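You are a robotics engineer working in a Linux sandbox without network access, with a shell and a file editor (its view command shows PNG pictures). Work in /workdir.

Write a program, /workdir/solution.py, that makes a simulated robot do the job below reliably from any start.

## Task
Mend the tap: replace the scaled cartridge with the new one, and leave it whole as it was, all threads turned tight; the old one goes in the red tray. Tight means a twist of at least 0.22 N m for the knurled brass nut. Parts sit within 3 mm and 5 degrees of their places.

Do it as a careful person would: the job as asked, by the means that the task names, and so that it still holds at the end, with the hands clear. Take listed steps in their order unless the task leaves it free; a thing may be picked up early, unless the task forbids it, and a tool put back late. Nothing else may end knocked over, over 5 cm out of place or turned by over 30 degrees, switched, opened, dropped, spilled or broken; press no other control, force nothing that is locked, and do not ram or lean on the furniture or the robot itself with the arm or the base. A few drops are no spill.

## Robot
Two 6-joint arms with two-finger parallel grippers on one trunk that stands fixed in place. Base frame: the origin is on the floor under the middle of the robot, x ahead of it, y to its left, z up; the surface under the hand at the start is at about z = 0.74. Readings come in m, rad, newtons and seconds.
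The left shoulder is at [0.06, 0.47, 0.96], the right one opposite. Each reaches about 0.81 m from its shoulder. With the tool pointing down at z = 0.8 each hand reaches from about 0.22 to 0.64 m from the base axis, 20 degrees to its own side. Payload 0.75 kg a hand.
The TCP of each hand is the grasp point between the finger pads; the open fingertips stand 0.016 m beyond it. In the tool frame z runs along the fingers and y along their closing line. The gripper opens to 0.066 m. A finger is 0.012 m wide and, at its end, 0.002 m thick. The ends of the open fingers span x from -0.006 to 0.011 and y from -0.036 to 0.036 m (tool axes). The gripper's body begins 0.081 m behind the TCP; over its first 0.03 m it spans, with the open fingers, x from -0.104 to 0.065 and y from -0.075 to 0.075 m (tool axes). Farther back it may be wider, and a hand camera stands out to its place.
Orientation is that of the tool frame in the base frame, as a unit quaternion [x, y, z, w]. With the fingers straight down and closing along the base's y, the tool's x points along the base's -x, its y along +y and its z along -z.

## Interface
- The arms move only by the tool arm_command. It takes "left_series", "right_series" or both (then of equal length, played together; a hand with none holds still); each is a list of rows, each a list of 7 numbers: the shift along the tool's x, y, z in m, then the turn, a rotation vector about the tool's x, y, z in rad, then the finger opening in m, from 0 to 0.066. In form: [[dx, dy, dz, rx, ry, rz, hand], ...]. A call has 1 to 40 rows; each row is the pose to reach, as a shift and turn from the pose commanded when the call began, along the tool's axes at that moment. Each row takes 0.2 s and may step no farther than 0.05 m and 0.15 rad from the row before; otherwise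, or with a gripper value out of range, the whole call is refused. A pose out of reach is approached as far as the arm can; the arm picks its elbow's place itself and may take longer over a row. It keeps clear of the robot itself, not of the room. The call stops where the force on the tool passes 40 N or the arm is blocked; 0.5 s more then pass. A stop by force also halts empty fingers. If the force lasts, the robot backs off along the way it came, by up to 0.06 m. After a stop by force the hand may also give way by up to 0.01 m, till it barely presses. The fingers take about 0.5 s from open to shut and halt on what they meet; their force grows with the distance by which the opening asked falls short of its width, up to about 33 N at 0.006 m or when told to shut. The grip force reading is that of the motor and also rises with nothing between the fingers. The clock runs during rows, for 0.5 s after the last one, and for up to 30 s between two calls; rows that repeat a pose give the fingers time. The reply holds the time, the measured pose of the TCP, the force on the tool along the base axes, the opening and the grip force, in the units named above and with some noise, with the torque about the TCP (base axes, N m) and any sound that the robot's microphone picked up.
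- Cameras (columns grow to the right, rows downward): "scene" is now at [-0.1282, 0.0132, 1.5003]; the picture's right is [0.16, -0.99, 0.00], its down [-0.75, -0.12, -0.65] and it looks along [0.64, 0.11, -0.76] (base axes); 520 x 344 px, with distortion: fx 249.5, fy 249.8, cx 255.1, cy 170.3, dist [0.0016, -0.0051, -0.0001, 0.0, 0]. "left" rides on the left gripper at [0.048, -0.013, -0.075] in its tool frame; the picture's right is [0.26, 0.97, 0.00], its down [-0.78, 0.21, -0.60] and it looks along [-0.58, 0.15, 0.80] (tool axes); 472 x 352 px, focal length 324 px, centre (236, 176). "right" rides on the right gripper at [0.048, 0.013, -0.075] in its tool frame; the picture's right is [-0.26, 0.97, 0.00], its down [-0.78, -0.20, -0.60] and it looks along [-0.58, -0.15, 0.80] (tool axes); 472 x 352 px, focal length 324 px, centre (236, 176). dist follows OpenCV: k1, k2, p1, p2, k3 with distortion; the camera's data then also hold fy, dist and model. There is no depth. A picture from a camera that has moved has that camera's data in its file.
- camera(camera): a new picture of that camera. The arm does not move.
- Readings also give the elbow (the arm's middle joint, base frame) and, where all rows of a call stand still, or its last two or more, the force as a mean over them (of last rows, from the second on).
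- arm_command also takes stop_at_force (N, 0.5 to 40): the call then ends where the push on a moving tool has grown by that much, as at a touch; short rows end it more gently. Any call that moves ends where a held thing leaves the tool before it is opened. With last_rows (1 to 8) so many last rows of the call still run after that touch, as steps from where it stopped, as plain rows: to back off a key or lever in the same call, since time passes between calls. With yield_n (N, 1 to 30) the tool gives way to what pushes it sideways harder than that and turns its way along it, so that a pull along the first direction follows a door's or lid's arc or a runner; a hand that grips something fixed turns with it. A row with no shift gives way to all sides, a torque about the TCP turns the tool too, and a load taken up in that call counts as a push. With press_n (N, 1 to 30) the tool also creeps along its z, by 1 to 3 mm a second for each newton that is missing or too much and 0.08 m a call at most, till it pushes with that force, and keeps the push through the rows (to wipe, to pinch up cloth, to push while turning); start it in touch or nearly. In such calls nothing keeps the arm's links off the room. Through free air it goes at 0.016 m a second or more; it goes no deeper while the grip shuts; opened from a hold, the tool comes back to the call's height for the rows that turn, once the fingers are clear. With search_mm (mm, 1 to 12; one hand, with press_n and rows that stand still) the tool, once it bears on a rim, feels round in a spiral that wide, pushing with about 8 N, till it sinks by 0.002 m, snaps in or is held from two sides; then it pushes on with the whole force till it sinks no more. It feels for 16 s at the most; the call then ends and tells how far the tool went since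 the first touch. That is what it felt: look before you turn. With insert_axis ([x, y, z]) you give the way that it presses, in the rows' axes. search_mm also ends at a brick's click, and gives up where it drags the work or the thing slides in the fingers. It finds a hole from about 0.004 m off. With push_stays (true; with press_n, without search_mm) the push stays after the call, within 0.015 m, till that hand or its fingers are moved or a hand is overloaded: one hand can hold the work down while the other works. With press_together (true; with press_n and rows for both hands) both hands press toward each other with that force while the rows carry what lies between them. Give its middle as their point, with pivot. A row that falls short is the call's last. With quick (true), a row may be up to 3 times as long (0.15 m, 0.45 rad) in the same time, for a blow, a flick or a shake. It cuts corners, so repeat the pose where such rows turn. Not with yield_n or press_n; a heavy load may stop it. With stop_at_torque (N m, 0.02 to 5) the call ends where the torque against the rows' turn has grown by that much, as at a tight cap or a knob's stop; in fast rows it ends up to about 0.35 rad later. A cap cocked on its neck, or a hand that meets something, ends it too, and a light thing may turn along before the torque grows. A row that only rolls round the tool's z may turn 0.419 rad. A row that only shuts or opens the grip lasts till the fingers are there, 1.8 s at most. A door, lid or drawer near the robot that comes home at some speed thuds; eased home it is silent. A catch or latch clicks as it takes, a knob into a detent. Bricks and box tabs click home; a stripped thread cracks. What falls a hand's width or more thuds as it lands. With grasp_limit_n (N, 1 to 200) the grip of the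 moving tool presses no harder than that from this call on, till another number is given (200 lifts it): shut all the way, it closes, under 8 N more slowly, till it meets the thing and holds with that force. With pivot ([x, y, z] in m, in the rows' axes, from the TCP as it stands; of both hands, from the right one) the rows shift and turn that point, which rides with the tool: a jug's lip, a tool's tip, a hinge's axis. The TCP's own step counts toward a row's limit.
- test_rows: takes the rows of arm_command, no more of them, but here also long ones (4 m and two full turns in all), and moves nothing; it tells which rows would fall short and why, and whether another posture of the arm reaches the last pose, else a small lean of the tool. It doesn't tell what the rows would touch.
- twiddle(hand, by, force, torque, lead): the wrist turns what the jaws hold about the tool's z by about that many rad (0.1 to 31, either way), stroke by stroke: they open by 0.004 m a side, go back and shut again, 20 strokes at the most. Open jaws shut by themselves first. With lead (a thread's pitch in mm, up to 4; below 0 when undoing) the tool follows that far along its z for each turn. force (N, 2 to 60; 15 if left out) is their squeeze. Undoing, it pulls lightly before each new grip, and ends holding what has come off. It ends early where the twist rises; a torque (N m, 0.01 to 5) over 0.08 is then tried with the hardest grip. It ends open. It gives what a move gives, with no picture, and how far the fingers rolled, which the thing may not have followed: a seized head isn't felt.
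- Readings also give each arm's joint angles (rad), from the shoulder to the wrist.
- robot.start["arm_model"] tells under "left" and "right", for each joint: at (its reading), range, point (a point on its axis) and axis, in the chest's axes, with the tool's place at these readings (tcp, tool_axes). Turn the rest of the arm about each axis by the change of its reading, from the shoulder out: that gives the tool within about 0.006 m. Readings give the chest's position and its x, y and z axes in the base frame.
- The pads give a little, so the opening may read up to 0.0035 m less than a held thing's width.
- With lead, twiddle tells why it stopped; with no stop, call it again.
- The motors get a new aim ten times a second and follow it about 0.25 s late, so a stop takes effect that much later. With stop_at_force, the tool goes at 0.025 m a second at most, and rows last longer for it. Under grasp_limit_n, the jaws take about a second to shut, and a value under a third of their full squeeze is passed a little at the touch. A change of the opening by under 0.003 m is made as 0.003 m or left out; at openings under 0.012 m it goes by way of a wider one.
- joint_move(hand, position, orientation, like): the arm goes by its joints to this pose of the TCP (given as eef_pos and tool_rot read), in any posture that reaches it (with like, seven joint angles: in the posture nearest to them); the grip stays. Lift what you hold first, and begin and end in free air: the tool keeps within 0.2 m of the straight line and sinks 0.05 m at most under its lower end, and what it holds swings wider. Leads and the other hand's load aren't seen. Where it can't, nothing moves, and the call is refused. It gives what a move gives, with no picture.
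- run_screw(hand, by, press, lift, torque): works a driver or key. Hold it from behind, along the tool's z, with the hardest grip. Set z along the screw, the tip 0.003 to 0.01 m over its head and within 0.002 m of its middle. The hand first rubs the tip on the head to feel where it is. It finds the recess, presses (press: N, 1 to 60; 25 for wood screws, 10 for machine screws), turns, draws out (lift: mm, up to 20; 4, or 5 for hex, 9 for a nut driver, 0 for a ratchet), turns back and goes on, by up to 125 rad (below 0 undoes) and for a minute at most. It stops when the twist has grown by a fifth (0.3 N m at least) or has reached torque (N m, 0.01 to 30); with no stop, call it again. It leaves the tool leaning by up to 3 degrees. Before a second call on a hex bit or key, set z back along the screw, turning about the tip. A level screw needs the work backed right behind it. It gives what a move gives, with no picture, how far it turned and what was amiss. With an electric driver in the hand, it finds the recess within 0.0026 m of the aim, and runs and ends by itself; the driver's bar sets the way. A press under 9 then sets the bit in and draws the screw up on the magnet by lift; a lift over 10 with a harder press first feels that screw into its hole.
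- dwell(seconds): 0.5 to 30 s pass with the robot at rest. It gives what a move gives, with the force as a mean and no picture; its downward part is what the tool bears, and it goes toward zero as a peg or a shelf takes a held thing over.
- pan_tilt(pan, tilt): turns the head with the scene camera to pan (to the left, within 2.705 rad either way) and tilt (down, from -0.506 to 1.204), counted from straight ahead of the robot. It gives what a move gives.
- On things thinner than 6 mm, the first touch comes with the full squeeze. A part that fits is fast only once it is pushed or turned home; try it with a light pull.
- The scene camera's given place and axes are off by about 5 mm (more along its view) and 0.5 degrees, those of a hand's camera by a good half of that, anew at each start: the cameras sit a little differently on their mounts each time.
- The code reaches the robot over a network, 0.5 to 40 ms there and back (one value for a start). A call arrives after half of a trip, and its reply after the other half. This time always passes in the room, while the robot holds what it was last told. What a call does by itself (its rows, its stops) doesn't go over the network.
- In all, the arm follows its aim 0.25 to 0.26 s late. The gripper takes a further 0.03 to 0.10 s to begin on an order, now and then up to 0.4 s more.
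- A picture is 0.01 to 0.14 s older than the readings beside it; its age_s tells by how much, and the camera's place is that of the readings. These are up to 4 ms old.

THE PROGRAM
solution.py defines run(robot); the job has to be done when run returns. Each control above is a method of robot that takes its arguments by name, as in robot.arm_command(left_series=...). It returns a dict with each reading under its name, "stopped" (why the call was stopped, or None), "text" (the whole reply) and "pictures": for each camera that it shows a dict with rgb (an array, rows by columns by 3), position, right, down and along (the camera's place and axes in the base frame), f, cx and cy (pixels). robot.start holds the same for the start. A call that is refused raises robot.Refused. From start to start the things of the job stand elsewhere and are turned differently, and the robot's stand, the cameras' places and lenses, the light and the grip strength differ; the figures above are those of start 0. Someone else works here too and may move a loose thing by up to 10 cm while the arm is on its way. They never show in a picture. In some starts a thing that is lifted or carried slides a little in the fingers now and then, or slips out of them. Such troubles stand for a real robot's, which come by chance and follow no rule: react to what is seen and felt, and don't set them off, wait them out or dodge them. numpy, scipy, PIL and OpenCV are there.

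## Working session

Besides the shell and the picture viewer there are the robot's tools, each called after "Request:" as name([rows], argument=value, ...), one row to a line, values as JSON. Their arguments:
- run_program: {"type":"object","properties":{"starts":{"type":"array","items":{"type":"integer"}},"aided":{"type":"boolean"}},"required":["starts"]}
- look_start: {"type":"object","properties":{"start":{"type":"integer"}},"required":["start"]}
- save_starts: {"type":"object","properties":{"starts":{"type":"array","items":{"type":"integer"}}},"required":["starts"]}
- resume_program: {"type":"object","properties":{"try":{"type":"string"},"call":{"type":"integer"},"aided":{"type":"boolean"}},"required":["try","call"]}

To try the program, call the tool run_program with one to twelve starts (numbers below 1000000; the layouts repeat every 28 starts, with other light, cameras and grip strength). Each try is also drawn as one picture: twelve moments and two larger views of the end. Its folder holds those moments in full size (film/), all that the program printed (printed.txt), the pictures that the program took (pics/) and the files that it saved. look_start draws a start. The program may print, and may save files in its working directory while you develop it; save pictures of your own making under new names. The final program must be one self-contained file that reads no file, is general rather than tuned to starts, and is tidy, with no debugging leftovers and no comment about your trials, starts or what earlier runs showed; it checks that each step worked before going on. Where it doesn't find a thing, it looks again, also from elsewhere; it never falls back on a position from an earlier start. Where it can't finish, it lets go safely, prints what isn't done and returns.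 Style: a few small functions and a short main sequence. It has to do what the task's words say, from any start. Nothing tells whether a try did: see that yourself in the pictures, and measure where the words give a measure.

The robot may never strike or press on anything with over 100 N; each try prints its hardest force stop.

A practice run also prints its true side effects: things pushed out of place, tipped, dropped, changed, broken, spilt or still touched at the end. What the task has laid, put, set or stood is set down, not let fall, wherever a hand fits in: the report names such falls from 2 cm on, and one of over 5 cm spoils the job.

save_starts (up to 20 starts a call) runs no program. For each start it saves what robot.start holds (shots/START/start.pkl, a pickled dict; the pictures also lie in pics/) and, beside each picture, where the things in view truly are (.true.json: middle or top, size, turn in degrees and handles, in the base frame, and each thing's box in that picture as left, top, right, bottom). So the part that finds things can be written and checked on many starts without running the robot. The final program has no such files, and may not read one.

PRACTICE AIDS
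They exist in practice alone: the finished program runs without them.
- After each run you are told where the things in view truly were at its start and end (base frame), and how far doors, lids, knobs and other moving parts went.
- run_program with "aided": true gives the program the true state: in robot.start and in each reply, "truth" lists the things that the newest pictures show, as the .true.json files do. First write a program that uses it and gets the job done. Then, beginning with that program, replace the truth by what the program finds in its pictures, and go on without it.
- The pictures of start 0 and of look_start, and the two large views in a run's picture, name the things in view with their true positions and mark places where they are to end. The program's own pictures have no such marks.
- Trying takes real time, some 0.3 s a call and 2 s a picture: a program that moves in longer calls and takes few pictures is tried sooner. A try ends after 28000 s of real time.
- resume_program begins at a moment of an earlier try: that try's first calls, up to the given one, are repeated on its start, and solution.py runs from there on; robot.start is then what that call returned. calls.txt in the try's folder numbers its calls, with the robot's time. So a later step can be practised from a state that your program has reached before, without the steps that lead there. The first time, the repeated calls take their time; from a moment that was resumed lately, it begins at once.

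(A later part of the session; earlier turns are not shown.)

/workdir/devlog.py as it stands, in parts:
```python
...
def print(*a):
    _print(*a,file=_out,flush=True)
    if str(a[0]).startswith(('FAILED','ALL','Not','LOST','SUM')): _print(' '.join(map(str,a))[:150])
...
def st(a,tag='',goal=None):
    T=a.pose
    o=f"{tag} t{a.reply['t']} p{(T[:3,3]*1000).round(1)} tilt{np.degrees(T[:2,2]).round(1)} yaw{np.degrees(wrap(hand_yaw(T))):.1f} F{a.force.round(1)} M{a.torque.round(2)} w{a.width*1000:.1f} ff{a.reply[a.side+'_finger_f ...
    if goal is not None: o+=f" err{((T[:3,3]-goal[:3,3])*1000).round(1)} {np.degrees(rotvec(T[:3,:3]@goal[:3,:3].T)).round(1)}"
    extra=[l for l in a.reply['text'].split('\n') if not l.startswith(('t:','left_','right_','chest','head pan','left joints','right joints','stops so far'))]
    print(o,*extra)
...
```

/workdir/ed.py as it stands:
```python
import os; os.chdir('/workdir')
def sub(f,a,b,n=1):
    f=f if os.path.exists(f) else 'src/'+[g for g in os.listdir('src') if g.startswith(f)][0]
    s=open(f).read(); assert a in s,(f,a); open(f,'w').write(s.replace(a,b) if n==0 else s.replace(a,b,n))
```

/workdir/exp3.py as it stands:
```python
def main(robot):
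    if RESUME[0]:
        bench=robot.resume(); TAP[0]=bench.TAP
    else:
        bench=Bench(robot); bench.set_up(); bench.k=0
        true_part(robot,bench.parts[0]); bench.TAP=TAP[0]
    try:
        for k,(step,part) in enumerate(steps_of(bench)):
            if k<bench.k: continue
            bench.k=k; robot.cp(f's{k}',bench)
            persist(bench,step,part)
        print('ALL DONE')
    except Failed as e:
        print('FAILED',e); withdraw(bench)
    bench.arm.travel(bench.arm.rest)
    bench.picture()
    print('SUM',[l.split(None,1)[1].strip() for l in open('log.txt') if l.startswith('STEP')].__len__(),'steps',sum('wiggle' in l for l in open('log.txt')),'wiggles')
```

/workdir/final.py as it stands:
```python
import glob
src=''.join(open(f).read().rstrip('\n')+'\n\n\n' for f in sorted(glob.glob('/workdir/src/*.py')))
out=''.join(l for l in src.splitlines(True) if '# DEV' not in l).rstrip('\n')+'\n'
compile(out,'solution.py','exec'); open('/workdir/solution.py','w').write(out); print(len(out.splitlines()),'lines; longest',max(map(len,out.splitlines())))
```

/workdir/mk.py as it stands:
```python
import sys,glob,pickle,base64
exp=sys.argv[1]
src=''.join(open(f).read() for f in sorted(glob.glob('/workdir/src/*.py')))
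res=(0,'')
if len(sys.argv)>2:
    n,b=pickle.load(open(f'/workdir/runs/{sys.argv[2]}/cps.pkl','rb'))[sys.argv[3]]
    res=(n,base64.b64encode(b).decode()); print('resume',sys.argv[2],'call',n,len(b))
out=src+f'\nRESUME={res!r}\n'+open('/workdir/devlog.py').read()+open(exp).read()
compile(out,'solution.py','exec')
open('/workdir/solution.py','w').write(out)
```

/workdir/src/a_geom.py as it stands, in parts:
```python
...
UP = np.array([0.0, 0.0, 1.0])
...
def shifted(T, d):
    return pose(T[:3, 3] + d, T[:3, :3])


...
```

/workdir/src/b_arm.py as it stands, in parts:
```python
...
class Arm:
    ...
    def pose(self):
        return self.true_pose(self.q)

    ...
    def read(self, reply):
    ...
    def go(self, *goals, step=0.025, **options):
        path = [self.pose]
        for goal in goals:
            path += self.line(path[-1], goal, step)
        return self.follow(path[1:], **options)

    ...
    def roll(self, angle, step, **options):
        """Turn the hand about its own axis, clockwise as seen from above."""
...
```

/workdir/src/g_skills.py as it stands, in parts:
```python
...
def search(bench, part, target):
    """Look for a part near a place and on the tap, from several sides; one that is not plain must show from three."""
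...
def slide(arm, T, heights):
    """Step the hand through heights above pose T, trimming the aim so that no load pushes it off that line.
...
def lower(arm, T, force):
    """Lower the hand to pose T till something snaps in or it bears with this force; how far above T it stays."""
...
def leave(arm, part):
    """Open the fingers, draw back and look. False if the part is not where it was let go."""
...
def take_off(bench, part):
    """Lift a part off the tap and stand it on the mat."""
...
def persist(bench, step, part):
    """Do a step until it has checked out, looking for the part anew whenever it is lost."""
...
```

Request:
run_program(starts=[3015,3013,3024,3025], aided=true)

```text
start 3015: the program ran to its end; ended at 451 s after 314 calls; force stops 28, the hardest at 40 N; side effects: none; picture: runs/043_start3015/film.png
truly, at the start (base frame, m): new cartridge middle [0.367, 0.091, 0.774], turned 117.0 degrees; chrome shroud middle [0.462, 0.03, 0.831], turned -90.0 degrees; tap lever middle [0.428, 0.03, 0.866], turned -90.0 degrees; red tray top [0.446, 0.237, 0.744], turned -121.0 degrees; red tray middle [0.446, 0.237, 0.752], turned -121.0 degrees; leaflet middle [0.645, -0.004, 0.873], turned -92.0 degrees; valve head middle [0.467, 0.47, 0.767], turned -90.0 degrees; valve head middle [0.387, 0.51, 0.767], turned -90.0 degrees; thermometer middle [0.557, 0.48, 0.76], turned -90.0 degrees; valve head middle [0.467, 0.55, 0.767], turned -90.0 degrees
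truly, at the end (base frame, m): new cartridge middle [0.367, 0.091, 0.774], turned 117.0 degrees; knurled brass nut middle [0.462, 0.03, 0.828], turned -88.0 degrees; chrome shroud middle [0.329, 0.164, 0.761], turned -168.0 degrees; tap lever middle [0.54, 0.341, 0.752], turned -111.0 degrees; scaled cartridge middle [0.461, 0.03, 0.834], turned -90.0 degrees; red tray top [0.446, 0.237, 0.744], turned -121.0 degrees; valve head middle [0.387, 0.51, 0.767], turned -90.0 degrees; valve head middle [0.467, 0.47, 0.767], turned -90.0 degrees; valve head middle [0.467, 0.55, 0.767], turned -90.0 degrees; red tray middle [0.446, 0.237, 0.752], turned -121.0 degrees; air vent middle [0.557, 0.55, 0.783], turned -90.0 degrees; thermometer middle [0.557, 0.48, 0.76], turned -90.0 degrees; drilled block middle [0.557, 0.515, 0.751], turned -90.0 degrees
truly, parts that move: element tester range dial turns from 0 (shut) to 150 (open) degrees: 0 at the start, 0 to 0 on the way, 0 at the end
LOST t168.1 p[  5.1   0.2 155.6] tilt[12.5 -1.4] yaw0.0 F[-12.8  16.   -2.5] M[-0.29 -0.16 -0.02] w0.0 ff25.7 stopped in row 4 (left hand): the held t
LOST t207.3 p[  5.4   1.9 142.9] tilt[ 8.2 -3.5] yaw-22.4 F[-14.6  16.9  -0.5] M[-0.25 -0.18 -0.06] w0.0 ff25.6 stopped in row 4 (left hand): the held
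LOST t248.8 p[  3.2   6.6 154. ] tilt[ 9.2 -4.4] yaw-22.3 F[-9.8 11.2 -3.5] M[-0.23 -0.17 -0.02] w0.0 ff25.8 stopped in row 5 (left hand): the held th
LOST t287.1 p[  5.6   2.5 143.5] tilt[ 8.3 -3.9] yaw-22.1 F[-13.7  15.5  -2.9] M[-0.17 -0.25  0.  ] w0.0 ff26.3 stopped in row 4 (left hand): the held
LOST t324.7 p[  8.4   0.9 161.3] tilt[ 5.8 -5.5] yaw-44.7 F[-16.4  17.4  -3.6] M[-0.23 -0.22 -0.04] w0.0 ff26.1 stopped in row 4 (left hand): the held
LOST t361.5 p[  7.1   1.1 159.1] tilt[ 9.3 -5. ] yaw-21.8 F[-14.1  16.   -2.6] M[-0.29 -0.2  -0.04] w0.0 ff24.8 stopped in row 4 (left hand): the held
LOST t397.9 p[  9.3   0.5 159. ] tilt[ 9.6 -4.7] yaw-21.4 F[-14.4  16.3  -2.9] M[-0.21 -0.15 -0.03] w0.0 ff25.6 stopped in row 4 (left hand): the held
LOST t436.6 p[  7.1  -0.3 161.6] tilt[ 9.2 -4.5] yaw-20.8 F[-14.1  16.3  -3.2] M[-0.24 -0.21 -0.04] w0.0 ff25.3 stopped in row 4 (left hand): the held
FAILED it went wrong each time
SUM 11 steps 0 wiggles

start 3013: the program ran to its end; ended at 720 s after 486 calls; force stops 1, the hardest at 40 N; side effects: none; picture: runs/043_start3013/film.png
truly, at the start (base frame, m): new cartridge middle [0.458, -0.158, 0.774], turned -126.0 degrees; chrome shroud middle [0.412, -0.02, 0.831], turned -90.0 degrees; tap lever middle [0.378, -0.02, 0.866], turned -90.0 degrees; red tray top [0.323, 0.131, 0.744], turned -83.0 degrees; red tray middle [0.323, 0.131, 0.752], turned -83.0 degrees; leaflet middle [0.654, -0.007, 0.873], turned -92.0 degrees; valve head middle [0.417, 0.42, 0.767], turned -90.0 degrees; valve head middle [0.337, 0.46, 0.767], turned -90.0 degrees; thermometer middle [0.507, 0.43, 0.76], turned -90.0 degrees
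truly, at the end (base frame, m): chrome shroud middle [0.412, -0.02, 0.831], turned -89.0 degrees; tap lever middle [0.378, -0.021, 0.866], turned -89.0 degrees; scaled cartridge middle [0.315, 0.143, 0.778], turned -22.0 degrees; red tray top [0.323, 0.131, 0.744], turned -83.0 degrees; valve head middle [0.337, 0.46, 0.767], turned -90.0 degrees; valve head middle [0.417, 0.42, 0.767], turned -90.0 degrees; valve head middle [0.417, 0.5, 0.767], turned -90.0 degrees; air vent middle [0.507, 0.5, 0.783], turned -90.0 degrees; thermometer middle [0.507, 0.43, 0.76], turned -90.0 degrees; drilled block middle [0.507, 0.465, 0.751], turned -90.0 degrees; red tray middle [0.323, 0.131, 0.752], turned -83.0 degrees
LOST t392.8 p[-130.7  -68.3   70.7] tilt[0.  0.3] yaw94.1 F[1.5 2.3 4.3] M[-0.23  0.14 -0.03] w65.0 ff0.1
ALL DONE
SUM 12 steps 0 wiggles

start 3024: the program ran to its end; ended at 750 s after 473 calls; force stops 0; side effects: none; picture: runs/043_start3024/film.png
truly, at the start (base frame, m): new cartridge middle [0.29, -0.004, 0.774], turned 75.0 degrees; chrome shroud middle [0.412, 0.03, 0.831], turned -90.0 degrees; tap lever middle [0.378, 0.03, 0.866], turned -90.0 degrees; red tray top [0.349, 0.229, 0.744], turned -123.0 degrees; red tray middle [0.349, 0.229, 0.752], turned -123.0 degrees; leaflet middle [0.634, 0.014, 0.873], turned -97.0 degrees; valve head middle [0.417, 0.47, 0.767], turned -90.0 degrees; valve head middle [0.337, 0.51, 0.767], turned -90.0 degrees
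truly, at the end (base frame, m): chrome shroud middle [0.412, 0.03, 0.831], turned -91.0 degrees; tap lever middle [0.378, 0.029, 0.866], turned -88.0 degrees; scaled cartridge middle [0.343, 0.224, 0.778], turned -130.0 degrees; red tray top [0.349, 0.229, 0.744], turned -123.0 degrees; valve head middle [0.337, 0.51, 0.767], turned -90.0 degrees; valve head middle [0.417, 0.47, 0.767], turned -90.0 degrees; valve head middle [0.417, 0.55, 0.767], turned -90.0 degrees; air vent middle [0.507, 0.55, 0.783], turned -90.0 degrees; thermometer middle [0.507, 0.48, 0.76], turned -90.0 degrees; red tray middle [0.349, 0.229, 0.752], turned -123.0 degrees; drilled block middle [0.507, 0.515, 0.751], turned -90.0 degrees
truly, parts that move: element tester range dial turns from 0 (shut) to 150 (open) degrees: 0 at the start, 0 to 0 on the way, 0 at the end
ALL DONE
SUM 11 steps 0 wiggles

start 3025: the program ran to its end; ended at 486 s after 328 calls; force stops 12, the hardest at 40 N; side effects: none; picture: runs/043_start3025/film.png
truly, at the start (base frame, m): new cartridge middle [0.313, -0.123, 0.774], turned -94.0 degrees; chrome shroud middle [0.412, -0.02, 0.831], turned -90.0 degrees; tap lever middle [0.378, -0.02, 0.866], turned -90.0 degrees; red tray top [0.324, 0.133, 0.744], turned -67.0 degrees; red tray middle [0.324, 0.133, 0.752], turned -67.0 degrees; leaflet middle [0.653, -0.033, 0.873], turned -96.0 degrees; valve head middle [0.417, 0.42, 0.767], turned -90.0 degrees; valve head middle [0.337, 0.46, 0.767], turned -90.0 degrees; thermometer middle [0.507, 0.43, 0.76], turned -90.0 degrees
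truly, at the end (base frame, m): new cartridge middle [0.313, -0.123, 0.774], turned -94.0 degrees; knurled brass nut middle [0.412, -0.02, 0.831], turned 134.0 degrees; chrome shroud middle [0.415, -0.272, 0.761], turned -60.0 degrees; tap lever middle [0.391, -0.18, 0.752], turned -85.0 degrees; scaled cartridge middle [0.411, -0.02, 0.835], turned -90.0 degrees; red tray top [0.324, 0.133, 0.744], turned -67.0 degrees; valve head middle [0.337, 0.46, 0.767], turned -90.0 degrees; valve head middle [0.417, 0.42, 0.767], turned -90.0 degrees; valve head middle [0.417, 0.5, 0.767], turned -90.0 degrees; air vent middle [0.507, 0.5, 0.783], turned -90.0 degrees; thermometer middle [0.507, 0.43, 0.76], turned -90.0 degrees; drilled block middle [0.507, 0.465, 0.751], turned -90.0 degrees; red tray middle [0.324, 0.133, 0.752], turned -67.0 degrees
LOST t204.7 p[  0.6   1.4 128.5] tilt[-0.  -0.3] yaw0.2 F[12.5 13.9  6.8] M[-0.49  0.19 -0.04] w7.9 ff33.1 stopped in row 3 (right hand): the held thi
LOST t245.1 p[  4.1   1.6 139.9] tilt[ 0.1 -0.6] yaw-0.3 F[12.6 15.7  7.1] M[-0.35  0.19 -0.03] w7.9 ff33.6 stopped in row 4 (right hand): the held th
LOST t282.5 p[  3.8   1.6 134.6] tilt[ 0.1 -0.8] yaw-1.0 F[-11.8 -16.2  -5.1] M[ 0.13 -0.27  0.03] w7.9 ff32.7 stopped in row 5 (right hand): the held
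LOST t323.3 p[  5.2   1.7 139.6] tilt[ 0.3 -0.4] yaw-1.4 F[-19.6 -28.4  -3.5] M[ 0.01 -0.27  0.04] w7.9 ff32.4 stopped in row 5 (right hand): the held
LOST t358.0 p[  4.1   1.3 128.4] tilt[ 0.  -0.8] yaw-1.4 F[11.6 12.8  8.1] M[-0.5   0.34 -0.04] w7.9 ff33.4 stopped in row 3 (right hand): the held th
LOST t398.1 p[ -2.    1.5 132.3] tilt[-0.8 -0.6] yaw-2.0 F[-10.5 -14.   -0.4] M[ 0.01 -0.21 -0.06] w7.9 ff32.7 stopped in row 5 (right hand): the held
LOST t435.1 p[  2.9   1.3 130.2] tilt[ 0.4 -0.6] yaw-1.5 F[11.2 13.7  8. ] M[-0.51  0.34  0.02] w7.9 ff33.0 stopped in row 3 (right hand): the held th
LOST t471.9 p[ 10.6   8.8 156.7] tilt[1.4 1.2] yaw-1.6 F[ 1.9  4.3 -0.1] M[ 0.02 -0.1  -0.02] w0.0 ff26.1 stopped in row 3 (right hand): the held thin
FAILED it went wrong each time
SUM 11 steps 0 wiggles
```

```bash
cd /workdir && sed -n '/STEP unscrew/,$p' runs/043_start3015/log.txt | grep -v -E '^(CP|  slide [0-9]+ trim)' | cut -c1-225 | head -24; echo; sed -n '/STEP unscrew/,$p' runs/043_start3025/log.txt | grep -v -E '^(CP|  slide [0-9]+ trim)' | cut -c1-225 | head -36
```

```text
STEP unscrew nut
   SEEN see nut 0.83 p[ 1.2  0.3 74.1] yaw-0.0 tilt[ 0.1 -0. ] moved[1.2 0.3 0.6] TRUTHERR[1.2 0.3 1.6] -0 truetilt 0 call 89
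   SEEN see nut 0.76 p[ 1.3  0.1 72.9] yaw-0.0 tilt[ 0.1 -0.1] moved[ 0.1 -0.1 -1.2] TRUTHERR[1.3 0.1 0.4] -0 truetilt 0 call 94
shut t135.6 p[ 0.9  0.  95.1] tilt[ 1.6 -1.7] yaw163.5 F[ 5.8 -6.6  0. ] M[-0.04  0.15 -0.05] w45.9 ff32.7
pull t137.1 p[ -0.4   0.3 101.1] tilt[ 1.3 -1.3] yaw163.3 F[ -8.    7.8 -19.8] M[ 0.05 -0.02  0.03] w45.6 ff31.2 err[-1.4  0.3  6. ] [ 0.4  0.3 -0.2]
back t138.4 p[  0.    0.1 100.8] tilt[ 1.6 -1.6] yaw163.3 F[ 12.1 -14.9   5.3] M[0.88 0.24 0.03] w45.6 ff31.5 err[-0.9  0.1  5.7] [ 0.1 -0.  -0.2]
   SEEN see nut 0.84 p[ 1.5  0.2 74.5] yaw-0.0 tilt[0.1 0. ] moved[ 1.5  0.2 -3. ] TRUTHERR[1.5 0.2 2. ] -5 truetilt 0 call 103
STEP take_off nut
   SEEN see nut 0.80 p[-1.5 -0.3 74.1] yaw-0.1 tilt[-0.  -0.2] moved[-3.  -0.5 -0.4] TRUTHERR[-1.5 -0.3  1.6] -5 truetilt 0 call 106
   SEEN see nut 0.72 p[-0.8 -0.6 72.4] yaw-0.1 tilt[-0.2 -0.2] moved[ 0.7 -0.3 -1.7] TRUTHERR[-0.8 -0.6 -0.1] -5 truetilt 0 call 111
shut t160.4 p[-2.9 -0.5 97.5] tilt[11.2  0.1] yaw0.0 F[-9.1 11.9  0. ] M[-0.14 -0.17 -0.05] w45.9 ff32.5
  slide 9 lift t161.4 p[ -5.   -0.3 101.8] tilt[10.5  0.4] yaw0.1 F[ -2.2   3.4 -17.6] M[ 0.09 -0.03  0.09] w45.6 ff32.2 err[-2.1  0.2  4.3] [0.2 0.8 0.1]
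  slide 13 lift t162.3 p[ -5.2  -0.3 102.3] tilt[10.5  0.4] yaw0.1 F[ -8.4  11.7 -21.4] M[-0.32 -0.29 -0.03] w45.6 ff32.4 err[-2.2  0.2  4.8] [0.3 0.8 0.1]
  slide 18 lift t164.0 p[ -5.4  -0.1 104.9] tilt[11.1 -0. ] yaw-0.3 F[ 5.4 -7.9 -0.7] M[0.6  0.11 0.09] w45.9 ff32.8 err[-2.5  0.4  7.4] [-0.1  0.2 -0.3] stopped in row 6 (left hand): the force on the tool passed its limit at
  slide 24 lift t165.4 p[ -5.4  -0.1 107.3] tilt[10.3  0.4] yaw-0.8 F[-12.2  16.3  -6.8] M[-0.52 -0.3  -0.06] w45.9 ff32.9 err[-2.4  0.4  9.9] [ 0.4  1.  -0.8] stopped in row 5 (left hand): the force on the tool passed its li
  slide 31 lift t166.7 p[ -5.1  -0.4 109.4] tilt[9.8 0.6] yaw-0.6 F[-10.8  14.2  -5.6] M[-0.66 -0.26 -0.07] w45.9 ff33.1 err[-2.2  0.1 12. ] [ 0.6  1.5 -0.6] stopped in row 4 (left hand): the force on the tool passed its limi
LOST t168.1 p[  5.1   0.2 155.6] tilt[12.5 -1.4] yaw0.0 F[-12.8  16.   -2.5] M[-0.29 -0.16 -0.02] w0.0 ff25.7 stopped in row 4 (left hand): the held thing left the tool; the commanded pose is now the measured one
STEP take_off nut
   SEEN scan True nut 0.80 p[-2.1  0.8 74.9] yaw-0.1 tilt[-0.6  0.5] moved[ -9.9   1.2 -55.7] TRUTHERR[-2.1  0.8  2.4] 1 truetilt 0 call 128
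   SEEN see nut 0.82 p[-1.4  0.1 74.3] yaw-0.1 tilt[-0.5  0.5] moved[ 0.6 -0.6 -0.5] TRUTHERR[-1.4  0.1  1.8] 1 truetilt 0 call 131
   SEEN see nut 0.74 p[-0.6 -0.1 72.7] yaw0.1 tilt[-0.3 -0.1] moved[ 0.8 -0.2 -1.7] TRUTHERR[-0.6 -0.1  0.2] 1 truetilt 0 call 136
shut t196.0 p[-0.8  0.2 96.2] tilt[ 8.  -3.2] yaw-22.3 F[-0.9  2.2  0.1] M[-0.09  0.06 -0.04] w45.6 ff32.4
  slide 9 lift t196.9 p[-2.1  0.8 98.1] tilt[ 7.5 -3. ] yaw-22.4 F[ -3.2   4.1 -21.8] M[-0.45 -0.3  -0.03] w45.6 ff33.0 err[-1.2  0.6  1.9] [ 0.3  0.4 -0.1]
  slide 15 lift t200.1 p[ -2.6   0.9 102.7] tilt[ 7.3 -2.5] yaw-22.6 F[ 16.7 -20.4  -3.9] M[0.48 0.3  0.07] w45.6 ff33.5 err[-1.7  0.6  6.5] [ 0.8  0.6 -0.3]

STEP unscrew nut
   SEEN see nut 0.82 p[ 0.1  1.1 73.6] yaw-0.0 tilt[-0.   0.1] moved[0.1 1.1 0.1] TRUTHERR[0.1 1.1 1.1] -0 truetilt 0 call 91
   SEEN see nut 0.75 p[ 0.2  1.4 72.6] yaw0.0 tilt[0.  0.1] moved[ 0.   0.3 -1. ] TRUTHERR[0.2 1.4 0.1] 0 truetilt 0 call 96
shut t130.9 p[ -0.    2.1 101. ] tilt[0.  0.1] yaw-97.1 F[10.  14.8  5.6] M[-0.19  0.46 -0.01] w45.8 ff33.0
pull t132.2 p[ -0.3   1.  105. ] tilt[-0.2 -0.3] yaw-96.7 F[ -5.3  -9.8 -19.1] M[ 0.28 -0.04  0.13] w45.8 ff32.7 err[-0.3 -1.1  4. ] [-0.5  0.3  0.3]
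back t133.4 p[ -0.1   1.1 104.8] tilt[0.2 0.3] yaw-96.8 F[13.3 14.5  1.4] M[-0.13  0.56  0.09] w45.8 ff33.0 err[-0.1 -1.1  3.8] [ 0.1 -0.2  0.3]
break t135.3 p[ -0.3   1.1 104.9] tilt[0.1 0.4] yaw-80.5 F[-0.6 -0.6  0.5] M[ 0.1   0.11 -0.07] w45.8 ff33.1
stroke t141.0 p[  0.5   0.6 106.5] tilt[0.2 0.1] yaw-159.8 F[-2.3 -3.1 -7.3] M[-0.47  0.16 -0.05] w45.8 ff33.0
shut t150.8 p[-0.   3.2 96.4] tilt[0.4 0.4] yaw-96.6 F[-3.9 -4.1 -0.4] M[0.25 0.14 0.02] w45.5 ff33.0
pull t152.1 p[ -0.3   2.3 100.6] tilt[0.1 0.1] yaw-96.6 F[  1.3   1.7 -16.9] M[ 0.02  0.07 -0.02] w45.5 ff32.6 err[-0.3 -1.   4.2] [-0.3  0.3 -0. ]
back t153.3 p[ -0.1   2.4 100.4] tilt[0.2 0.2] yaw-96.6 F[ 2.7  3.2 -1.3] M[-0.16 -0.02 -0.03] w45.5 ff33.0 err[-0.  -0.8  4. ] [-0.2  0.2  0. ]
break t155.2 p[ -0.7   2.4 100.4] tilt[0.3 0.5] yaw-79.4 F[-8.1 -8.5 -3.2] M[ 0.19 -0.36 -0.05] w45.5 ff32.9
stroke t160.9 p[  1.7   1.  101.5] tilt[0.6 0.5] yaw-159.1 F[ 2.4  2.7 -2.9] M[-0.03  0.25 -0.06] w45.5 ff33.0
shut t170.2 p[ 0.1  3.  98.7] tilt[-0.4  0.2] yaw-96.9 F[ 8.5 12.4  7.6] M[-0.24  0.4  -0.05] w45.5 ff32.3
pull t171.5 p[ -0.    1.7 106.5] tilt[-0.6 -0.5] yaw-96.8 F[-13.8 -18.3 -20.6] M[ 0.21 -0.35  0.01] w45.5 ff32.6 err[-0.2 -1.3  7.8] [-0.7  0.2  0.2]
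back t172.9 p[  0.3   1.9 106.3] tilt[-0.3 -0.1] yaw-96.8 F[4.9 5.1 4. ] M[-0.32  0.35  0.02] w45.5 ff32.4 err[ 0.1 -1.2  7.5] [-0.2 -0.1  0.2]
   SEEN see nut 0.84 p[ 0.3  0.9 76. ] yaw-0.0 tilt[-0.2  0.1] moved[ 0.3  0.9 -1.5] TRUTHERR[0.3 0.9 0.5] 140 truetilt 0 call 124
STEP take_off nut
   SEEN see nut 0.88 p[-1.4  0.5 76.1] yaw-0.0 tilt[ 0.2 -0. ] moved[-1.6 -0.4  0.2] TRUTHERR[-1.4  0.5  0.6] 140 truetilt 0 call 128
   SEEN see nut 0.85 p[-1.3  0.4 74.8] yaw-0.0 tilt[-0.1 -0. ] moved[ 0.1 -0.1 -1.3] TRUTHERR[-1.3  0.4 -0.7] 140 truetilt 0 call 133
shut t193.2 p[-1.2  0.2 98. ] tilt[0.1 0.2] yaw0.1 F[10.7 14.8  4.5] M[-0.28  0.26 -0.06] w45.8 ff32.7
  slide 9 lift t194.1 p[ -2.4   0.2 100.7] tilt[-0.2 -0. ] yaw0.1 F[  9.1  11.2 -11.5] M[-0.3   0.12 -0.04] w45.5 ff32.4 err[-1.2 -0.   2.6] [-0.2  0.3  0. ]
  slide 16 lift t197.2 p[ -2.6  -0.  105.1] tilt[-0.4 -0.4] yaw0.7 F[15.1 20.2 -6.7] M[ 0.08 -0.06  0.09] w45.5 ff32.2 err[-1.4 -0.3  7. ] [-0.6  0.5  0.6]
  slide 20 lift t200.3 p[ -2.7  -0.1 110.7] tilt[-0.4 -0.5] yaw0.5 F[14.  19.3 -3.7] M[-0.14  0.18  0.07] w45.8 ff33.0 err[-1.4 -0.3 12.6] [-0.6  0.5  0.4]
  slide 26 lift t203.5 p[ -3.2   0.2 116.2] tilt[-0.4 -0.6] yaw0.1 F[15.7 20.4 -4. ] M[-0.36  0.25  0.  ] w45.8 ff32.8 err[-2.   0.  18.2] [-0.8  0.4 -0. ]
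LOST t204.7 p[  0.6   1.4 128.5] tilt[-0.  -0.3] yaw0.2 F[12.5 13.9  6.8] M[-0.49  0.19 -0.04] w7.9 ff33.1 stopped in row 3 (right hand): the held thing left the tool; the commanded pose is now the measured one
STEP take_off nut
   SEEN scan True nut 0.79 p[-2.5 -1.6 76.9] yaw0.1 tilt[ 0.1 -0.3] moved[ -2.9  -2.9 -28.4] TRUTHERR[-2.5 -1.6  1.4] 135 truetilt 0 call 150
   SEEN see nut 0.89 p[-1.4  0.4 76.7] yaw0.1 tilt[ 0.1 -0.2] moved[ 1.   2.  -0.2] TRUTHERR[-1.4  0.4  1.2] 135 truetilt 0 call 153
   SEEN see nut 0.86 p[-1.2  0.5 75.1] yaw0.0 tilt[-0.  -0.2] moved[ 0.2  0.1 -1.5] TRUTHERR[-1.2  0.5 -0.4] 135 truetilt 0 call 158
shut t234.7 p[-1.5  0.1 99.2] tilt[ 0.2 -0. ] yaw0.2 F[1.4 4.7 0.5] M[-0.05 -0.21 -0.03] w45.5 ff33.2
  slide 9 lift t235.6 p[ -2.4   0.1 104.7] tilt[-0.2 -0.3] yaw0.2 F[ -3.   -2.2 -17.6] M[-0.08  0.04 -0.02] w45.8 ff32.7 err[-0.9  0.   5.4] [-0.3  0.3  0. ]
  slide 14 lift t236.5 p[ -2.5  -0.  105.1] tilt[-0.2 -0.4] yaw0.2 F[ -8.7  -7.9 -21.1] M[ 0.27 -0.29 -0.01] w45.5 ff32.9 err[-1.  -0.1  5.9] [-0.3  0.3  0. ]
  slide 19 lift t239.6 p[ -2.7   0.1 111.6] tilt[-0.3 -0.5] yaw0.2 F[18.5 23.  -5.2] M[-0.2   0.22  0.04] w45.8 ff33.1 err[-1.2 -0.  12.4] [-0.5  0.5 -0. ]
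  slide 25 lift t241.7 p[ -3.3   0.3 115.4] tilt[0.9 0.3] yaw0.6 F[10.5 13.   5.7] M[-0.4   0.17 -0.02] w45.8 ff33.1 err[-1.8  0.2 16.2] [ 0.3 -0.7  0.4] stopped in row 8 (right hand): the force on the tool passed its limit a
  slide 29 lift t243.5 p[ -3.1   0.4 116.1] tilt[-0.2 -0.9] yaw-0.1 F[-1.6 -1.4 -4.1] M[-0.34  0.04  0.01] w45.8 ff32.9 err[-1.6  0.3 16.9] [-0.9  0.4 -0.3] stopped in row 7 (right hand): the force on the tool passed its limi
```

```bash
cd /workdir && python3 - <<'EOF'
import glob,re,numpy as np
def rows(run):
    o=[]
    for f in sorted(glob.glob(f'runs/{run}*/log.txt')):
        for l in open(f):
            if l.startswith('pull'):
                F=np.array(re.search(r'F\[([^\]]*)\]',l)[1].split(),float); e=np.array(re.search(r'err\[([^\]]*)\]',l)[1].split(),float)
                o.append((f[5:18],F[2],e[2]))
    return o
a=np.array([r[1:] for run in('036','037','041','042') for r in rows(run)]); print(len(a),'F',np.sort(a[:,0]).round(0),'rise',np.sort(a[:,1]).round(0))
print([(r[0][-4:],float(r[1]),float(r[2])) for r in rows('043')])
EOF
for s in 3013 3024; do sed -n '/STEP snap_on shroud/,$p' runs/043_start$s/log.txt | grep -v -E '^(CP)' | grep -E -B3 -A2 '^pressed' | cut -c1-200; done
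```

```text
39 F [-8. -8. -8. -8. -8. -8. -8. -8. -8. -8. -8. -8. -8. -8. -8. -8. -7. -7.
 -7. -7. -7. -7. -7. -7. -7. -7. -7. -7. -6. -6. -6. -6. -5. -4. -3. -3.
 -3. -3. -2.] rise [ 7.  7.  8.  8.  8.  8.  8.  8.  9.  9.  9.  9.  9.  9.  9. 10. 10. 10.
 10. 10. 10. 10. 10. 10. 10. 10. 10. 10. 11. 11. 11. 11. 12. 12. 14. 14.
 14. 15. 17.]
[('3013', -20.3, 5.1), ('3013', -15.4, 4.6), ('3013', -20.5, 5.1), ('3013', -18.8, 4.1), ('3013', -6.6, 7.9), ('3015', -19.8, 6.0), ('3024', -16.2, 3.0), ('3024', -17.0, 5.9), ('3024', -18.9, 3.1), ('3024', -17.9, 3.6), ('3024', -4.5, 10.3), ('3025', -19.1, 4.0), ('3025', -16.9, 4.2), ('3025', -20.6, 7.8)]
  slide -14 trim[-3.2 -1.4] t638.4 p[  4.2   4.9 125.4] tilt[0.6 0.5] yaw51.6 F[11.  10.1 19. ] M[-0.37  0.24  0.06] w36.0 ff0.0 err[1.1 0.9 0.4] [ 0.5 -0.6 -0.1]
  slide -17 trim[-3.8 -1.9] t639.3 p[  4.2   4.9 125.5] tilt[0.6 0.5] yaw51.7 F[ 5.4  5.8 19.4] M[-0.39  0.25 -0.06] w36.0 ff0.1 err[1.1 1.  0.5] [ 0.5 -0.6 -0. ]
  slide -20 trim[-4.3 -2. ] t640.2 p[  4.2   4.1 124.6] tilt[0.5 0.4] yaw51.8 F[10.5 10.  21.5] M[-0.19  0.27 -0.04] w35.8 ff0.0 err[ 1.1  0.2 -0.4] [ 0.4 -0.5  0.1] heard: snap
pressed t640.2 p[  4.2   4.1 124.6] tilt[0.5 0.4] yaw51.8 F[10.5 10.  21.5] M[-0.19  0.27 -0.04] w35.8 ff0.0 err[ 1.1  0.2 -0.4] [ 0.4 -0.5  0.1] heard: snap
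   SEEN see shroud 0.87 p[-0.7 -0.7 70.3] yaw0.0 tilt[0.3 0. ] moved[ 0.3 -0.7 -1.2] TRUTHERR[-0.7 -0.7 -0.2] -1 truetilt 0 call 423
STEP snap_on lever
--
  slide -17 trim[-1.9 -1.6] t702.7 p[  3.5   4.7 152.7] tilt[0.5 0.4] yaw51.9 F[-13.7 -17.5  10.7] M[ 0.1  -0.04  0.  ] w31.7 ff0.5 err[0.4 0.8 1.7] [ 0.4 -0.5  0.2]
  slide -20 trim[-2.3 -2.1] t703.6 p[  3.8   4.8 152.7] tilt[0.3 0.2] yaw51.6 F[ 0.6  0.8 18.3] M[-0.36  0.25  0.03] w31.7 ff0.3 err[0.7 0.9 1.7] [ 0.2 -0.3 -0.1]
  slide -23 trim[-2.7 -2.3] t704.5 p[  3.9   4.3 151.6] tilt[0.2 0.1] yaw51.5 F[ 6.3  8.3 26.7] M[-0.46  0.34 -0.01] w31.7 ff0.5 err[0.8 0.4 0.6] [ 0.1 -0.2 -0.2] heard: snap
pressed t704.5 p[  3.9   4.3 151.6] tilt[0.2 0.1] yaw51.5 F[ 6.3  8.3 26.7] M[-0.46  0.34 -0.01] w31.7 ff0.5 err[0.8 0.4 0.6] [ 0.1 -0.2 -0.2] heard: snap
   SEEN see lever 0.68 p[  0.1  -0.5 113.7] yaw1.0 tilt[0.1 0.4] moved[-0.  -0.5 -0.8] TRUTHERR[ 0.1 -0.1  0.2] 0 truetilt 0 call 477
STEP check_tray old cartridge
  slide -14 trim[-3.3  3.1] t661.3 p[  4.1  -5.  126.1] tilt[ 0.5 -0.6] yaw-50.9 F[  9.7 -10.4  18.4] M[ 0.34  0.08 -0.02] w36.0 ff0.1 err[ 0.9 -1.2  1.1] [-0.6 -0.5  0. ]
  slide -17 trim[-3.8  3.8] t662.3 p[  4.1  -5.1 126.1] tilt[ 0.5 -0.6] yaw-50.9 F[ 5.1 -4.9 18.3] M[ 0.19  0.12 -0.06] w36.0 ff0.4 err[ 0.9 -1.2  1.1] [-0.6 -0.5  0. ]
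  slide -20 trim[-4.2  3.8] t663.2 p[  4.   -4.  125.3] tilt[ 0.2 -0.6] yaw-51.1 F[ 5.7 -6.1 19.1] M[0.09 0.06 0.  ] w35.8 ff0.0 err[ 0.9 -0.1  0.3] [-0.6 -0.2 -0.1] heard: snap
pressed t663.2 p[  4.   -4.  125.3] tilt[ 0.2 -0.6] yaw-51.1 F[ 5.7 -6.1 19.1] M[0.09 0.06 0.  ] w35.8 ff0.0 err[ 0.9 -0.1  0.3] [-0.6 -0.2 -0.1] heard: snap
   SEEN see shroud 0.91 p[-0.7  0.5 70.4] yaw-0.0 tilt[0.1 0. ] moved[ 0.2  0.9 -1.1] TRUTHERR[-0.7  0.5 -0.1] 1 truetilt 0 call 414
STEP snap_on lever
--
  slide -11 trim[-1.4  1.2] t731.2 p[  3.6  -4.7 153.5] tilt[ 0.3 -0.4] yaw-50.8 F[-11.2  15.4   9.1] M[-0.13 -0.09  0.  ] w31.8 ff0.1 err[ 0.5 -0.8  2.5] [-0.4 -0.3  0.1]
  slide -14 trim[-1.7  1.7] t732.1 p[  3.7  -4.9 153.5] tilt[ 0.4 -0.4] yaw-50.9 F[ 1.7 -1.1 16.1] M[0.4  0.33 0.02] w31.8 ff0.0 err[ 0.6 -1.   2.5] [-0.4 -0.4  0.1]
  slide -17 trim[-2.  2.] t733.0 p[  3.6  -4.5 152.5] tilt[ 0.4 -0.4] yaw-50.9 F[ 1.3 -1.5 20.9] M[ 0.23 -0.15  0.11] w31.8 ff0.1 err[ 0.5 -0.6  1.5] [-0.4 -0.4  0. ] heard: snap
pressed t733.0 p[  3.6  -4.5 152.5] tilt[ 0.4 -0.4] yaw-50.9 F[ 1.3 -1.5 20.9] M[ 0.23 -0.15  0.11] w31.8 ff0.1 err[ 0.5 -0.6  1.5] [-0.4 -0.4  0. ] heard: snap
   SEEN see lever 0.76 p[ -0.    0.4 113.7] yaw2.2 tilt[-0.1 -0.1] moved[ 0.  -0.1 -0.5] TRUTHERR[0.  0.2 0.2] 0 truetilt 0 call 464
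STEP check_tray old cartridge
```

```bash
cd /workdir && cat > p15.py <<'EOF'
from ed import sub
sub('g_','''    arm.go(shifted(held, 0.012 * UP), step=0.004)
    st(arm, 'pull', held)  # DEV
    free = arm.pose[2, 3] - held[2, 3] > 0.006
    arm.go(shifted(held, -0.002 * UP) if free else held, step=0.004)
''','''    light = all(arm.force[2] > -12 for _ in slide(arm, held, (0.003, 0.006, 0.009, 0.012)))
    st(arm, 'pull', held)  # DEV
    free = light and arm.pose[2, 3] - held[2, 3] > 0.006
    arm.go(shifted(held, -0.002 * UP) if free else held, step=0.004)
''')
sub('g_','''"""Turn the nut until a light pull lifts it."""''','''"""Turn the nut until a light pull lifts it, and take it off."""''')
sub('g_','''            return leave(arm, nut)
        arm.roll(-0.3''','''            return leave(arm, nut) and take_off(bench, nut)
        arm.roll(-0.3''')
sub('g_','''    persist(bench, unscrew, nut)
    persist(bench, put_on, nut)
    return False
''','''    persist(bench, unscrew, nut)
    return False
''')
sub('g_','''    return [(take_off, lever), (take_off, shroud), (unscrew, nut), (take_off, nut), (discard, old),
            (put_on, new), (put_on, nut), (tighten, nut), (snap_on, shroud), (snap_on, lever), (check_tray, old)]
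''','''    return [(take_off, lever), (take_off, shroud), (unscrew, nut), (discard, old), (put_on, new),
            (put_on, nut), (tighten, nut), (snap_on, shroud), (snap_on, lever), (check_tray, old)]
''')
sub('g_','''        if (arm.snapped > snapped or arm.reply['stopped'] or reached - asked > 0.0014 * force + 0.006 or reached < -0.025
                or arm.force[2] > force + 6 * (before - reached > 0.001)):
            break
''','''        bears = reached - asked > 0.0014 * force + 0.006 or arm.force[2] > force + 6 * (before - reached > 0.001)
        if bears or arm.snapped > snapped or arm.reply['stopped'] or reached < -0.025:
            break
''')
EOF
python3 p15.py && python3 final.py && python3 mk.py exp3.py
```

```text
1538 lines; longest 120
```

Request:
run_program(starts=[3015,3025,3026,3027], aided=true)

```text
start 3015: the program ran to its end; ended at 726 s after 490 calls; force stops 0; side effects: none; picture: runs/044_start3015/film.png
truly, at the start (base frame, m): new cartridge middle [0.367, 0.091, 0.774], turned 117.0 degrees; chrome shroud middle [0.462, 0.03, 0.831], turned -90.0 degrees; tap lever middle [0.428, 0.03, 0.866], turned -90.0 degrees; red tray top [0.446, 0.237, 0.744], turned -121.0 degrees; red tray middle [0.446, 0.237, 0.752], turned -121.0 degrees; leaflet middle [0.645, -0.004, 0.873], turned -92.0 degrees; valve head middle [0.467, 0.47, 0.767], turned -90.0 degrees; valve head middle [0.387, 0.51, 0.767], turned -90.0 degrees; thermometer middle [0.557, 0.48, 0.76], turned -90.0 degrees; valve head middle [0.467, 0.55, 0.767], turned -90.0 degrees
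truly, at the end (base frame, m): chrome shroud middle [0.462, 0.03, 0.831], turned -91.0 degrees; tap lever middle [0.428, 0.03, 0.866], turned -90.0 degrees; scaled cartridge middle [0.438, 0.236, 0.778], turned -121.0 degrees; red tray top [0.446, 0.237, 0.744], turned -121.0 degrees; valve head middle [0.387, 0.51, 0.767], turned -90.0 degrees; valve head middle [0.467, 0.47, 0.767], turned -90.0 degrees; valve head middle [0.467, 0.55, 0.767], turned -90.0 degrees; red tray middle [0.446, 0.237, 0.752], turned -121.0 degrees; air vent middle [0.557, 0.55, 0.783], turned -90.0 degrees; thermometer middle [0.557, 0.48, 0.76], turned -90.0 degrees; drilled block middle [0.557, 0.515, 0.751], turned -90.0 degrees
truly, parts that move: element tester range dial turns from 0 (shut) to 150 (open) degrees: 0 at the start, 0 to 0 on the way, 0 at the end
ALL DONE
SUM 10 steps 0 wiggles

start 3025: the program ran to its end; ended at 660 s after 466 calls; force stops 0; side effects: none; picture: runs/044_start3025/film.png
truly, at the start (base frame, m): new cartridge middle [0.313, -0.123, 0.774], turned -94.0 degrees; chrome shroud middle [0.412, -0.02, 0.831], turned -90.0 degrees; tap lever middle [0.378, -0.02, 0.866], turned -90.0 degrees; red tray top [0.324, 0.133, 0.744], turned -67.0 degrees; red tray middle [0.324, 0.133, 0.752], turned -67.0 degrees; leaflet middle [0.653, -0.033, 0.873], turned -96.0 degrees; valve head middle [0.417, 0.42, 0.767], turned -90.0 degrees; valve head middle [0.337, 0.46, 0.767], turned -90.0 degrees; thermometer middle [0.507, 0.43, 0.76], turned -90.0 degrees
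truly, at the end (base frame, m): chrome shroud middle [0.412, -0.02, 0.831], turned -90.0 degrees; tap lever middle [0.378, -0.02, 0.866], turned -90.0 degrees; scaled cartridge middle [0.322, 0.141, 0.778], turned -22.0 degrees; red tray top [0.324, 0.133, 0.744], turned -67.0 degrees; valve head middle [0.337, 0.46, 0.767], turned -90.0 degrees; valve head middle [0.417, 0.42, 0.767], turned -90.0 degrees; valve head middle [0.417, 0.5, 0.767], turned -90.0 degrees; air vent middle [0.507, 0.5, 0.783], turned -90.0 degrees; thermometer middle [0.507, 0.43, 0.76], turned -90.0 degrees; drilled block middle [0.507, 0.465, 0.751], turned -90.0 degrees; red tray middle [0.324, 0.133, 0.752], turned -67.0 degrees
ALL DONE
SUM 10 steps 0 wiggles

start 3026: the program ran to its end; ended at 760 s after 512 calls; force stops 0; side effects: none; picture: runs/044_start3026/film.png
truly, at the start (base frame, m): new cartridge middle [0.409, -0.223, 0.774], turned -29.0 degrees; chrome shroud middle [0.383, -0.129, 0.831], turned -135.0 degrees; tap lever middle [0.359, -0.105, 0.866], turned -135.0 degrees; red tray top [0.48, 0.034, 0.744], turned -120.0 degrees; red tray middle [0.48, 0.034, 0.752], turned -120.0 degrees; leaflet middle [0.533, -0.314, 0.873], turned -136.0 degrees; valve head middle [0.698, 0.179, 0.767], turned -135.0 degrees; valve head middle [0.67, 0.264, 0.767], turned -135.0 degrees
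truly, at the end (base frame, m): chrome shroud middle [0.383, -0.129, 0.831], turned -133.0 degrees; tap lever middle [0.36, -0.104, 0.866], turned -136.0 degrees; scaled cartridge middle [0.479, 0.036, 0.778], turned -130.0 degrees; red tray top [0.48, 0.035, 0.744], turned -120.0 degrees; leaflet middle [0.533, -0.314, 0.873], turned -136.0 degrees
truly, parts that move: element tester range dial turns from 0 (shut) to 150 (open) degrees: 0 at the start, 0 to 0 on the way, 0 at the end
ALL DONE
SUM 11 steps 0 wiggles

start 3027: the program ran to its end; ended at 751 s after 525 calls; force stops 0; side effects: none; picture: runs/044_start3027/film.png
truly, at the start (base frame, m): new cartridge middle [0.512, -0.23, 0.774], turned -57.0 degrees; chrome shroud middle [0.462, -0.07, 0.831], turned -90.0 degrees; tap lever middle [0.428, -0.07, 0.866], turned -90.0 degrees; red tray top [0.411, 0.161, 0.744], turned -122.0 degrees; red tray middle [0.411, 0.161, 0.752], turned -122.0 degrees; valve head middle [0.467, 0.37, 0.767], turned -90.0 degrees; valve head middle [0.387, 0.41, 0.767], turned -90.0 degrees; leaflet middle [0.696, -0.109, 0.873], turned -88.0 degrees; thermometer middle [0.557, 0.38, 0.76], turned -90.0 degrees
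truly, at the end (base frame, m): chrome shroud middle [0.462, -0.07, 0.831], turned -89.0 degrees; tap lever middle [0.428, -0.069, 0.866], turned -91.0 degrees; scaled cartridge middle [0.407, 0.164, 0.778], turned -42.0 degrees; red tray top [0.411, 0.161, 0.744], turned -122.0 degrees; valve head middle [0.387, 0.41, 0.767], turned -90.0 degrees; valve head middle [0.467, 0.45, 0.767], turned -90.0 degrees; valve head middle [0.467, 0.37, 0.767], turned -90.0 degrees; air vent middle [0.557, 0.45, 0.783], turned -90.0 degrees; thermometer middle [0.557, 0.38, 0.76], turned -90.0 degrees; drilled block middle [0.557, 0.415, 0.751], turned -90.0 degrees; red tray middle [0.411, 0.161, 0.752], turned -122.0 degrees
ALL DONE
SUM 11 steps 0 wiggles
```

```bash
cd /workdir && cat > t53.py <<'EOF'
import glob,re,sys,numpy as np
g=lambda k,l: np.array(re.search(k+r'\[([^\]]*)\]',l)[1].split(),float)
for run in sys.argv[1:]:
  for f in sorted(glob.glob(f'runs/{run}*/log.txt')):
    L=open(f).read().splitlines()
    print(f[5:18],'pull',' '.join(f"{g('F',l)[2]:.0f}/{g('err',l)[2]:.0f}" for l in L if l.startswith('pull')),
      '| press',' '.join(f"{g('F',l)[2]:.0f}{'s' if 'snap' in l else '!'}" for l in L if l.startswith('pressed')),
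      '| M',[g('M',l)[2].item() for l in L if l.startswith('tight')][-1:], '| stops',sum('limit at 40' in l for l in L),'| extra',[l[5:] for i,l in enumerate(L) if l.startswith('STEP') and l in L[:i]])
EOF
python3 t53.py 044
```

```text
044_start3015 pull -20/4 -16/0 -16/2 -16/0 -1/15 | press 20s 26s | M [0.49] | stops 0 | extra []
044_start3025 pull -18/2 -15/0 -17/2 -18/1 -7/10 | press 15s | M [0.48] | stops 0 | extra []
044_start3026 pull -18/0 -14/0 -17/0 -12/0 -8/9 | press 19s 28s | M [0.54] | stops 0 | extra ['discard old cartridge']
044_start3027 pull -13/0 -14/0 -16/0 -14/1 -5/7 | press 16s 17s | M [0.5] | stops 0 | extra ['discard old cartridge']
```

```bash
cd /workdir && python3 - <<'EOF'
from ed import sub
sub('g_','free = light and arm.pose[2, 3] - held[2, 3] > 0.006','free = light and arm.pose[2, 3] - held[2, 3] > 0.0045')
sub('g_','lower(arm, T, 32)','lower(arm, T, 34)')
EOF
python3 mk.py exp3.py; rm -rf runs/03[0-5]*/pics runs/02*/pics; df -h /workdir | tail -1
```

```text
/dev/vda        252G   11G   71G  14% /
```

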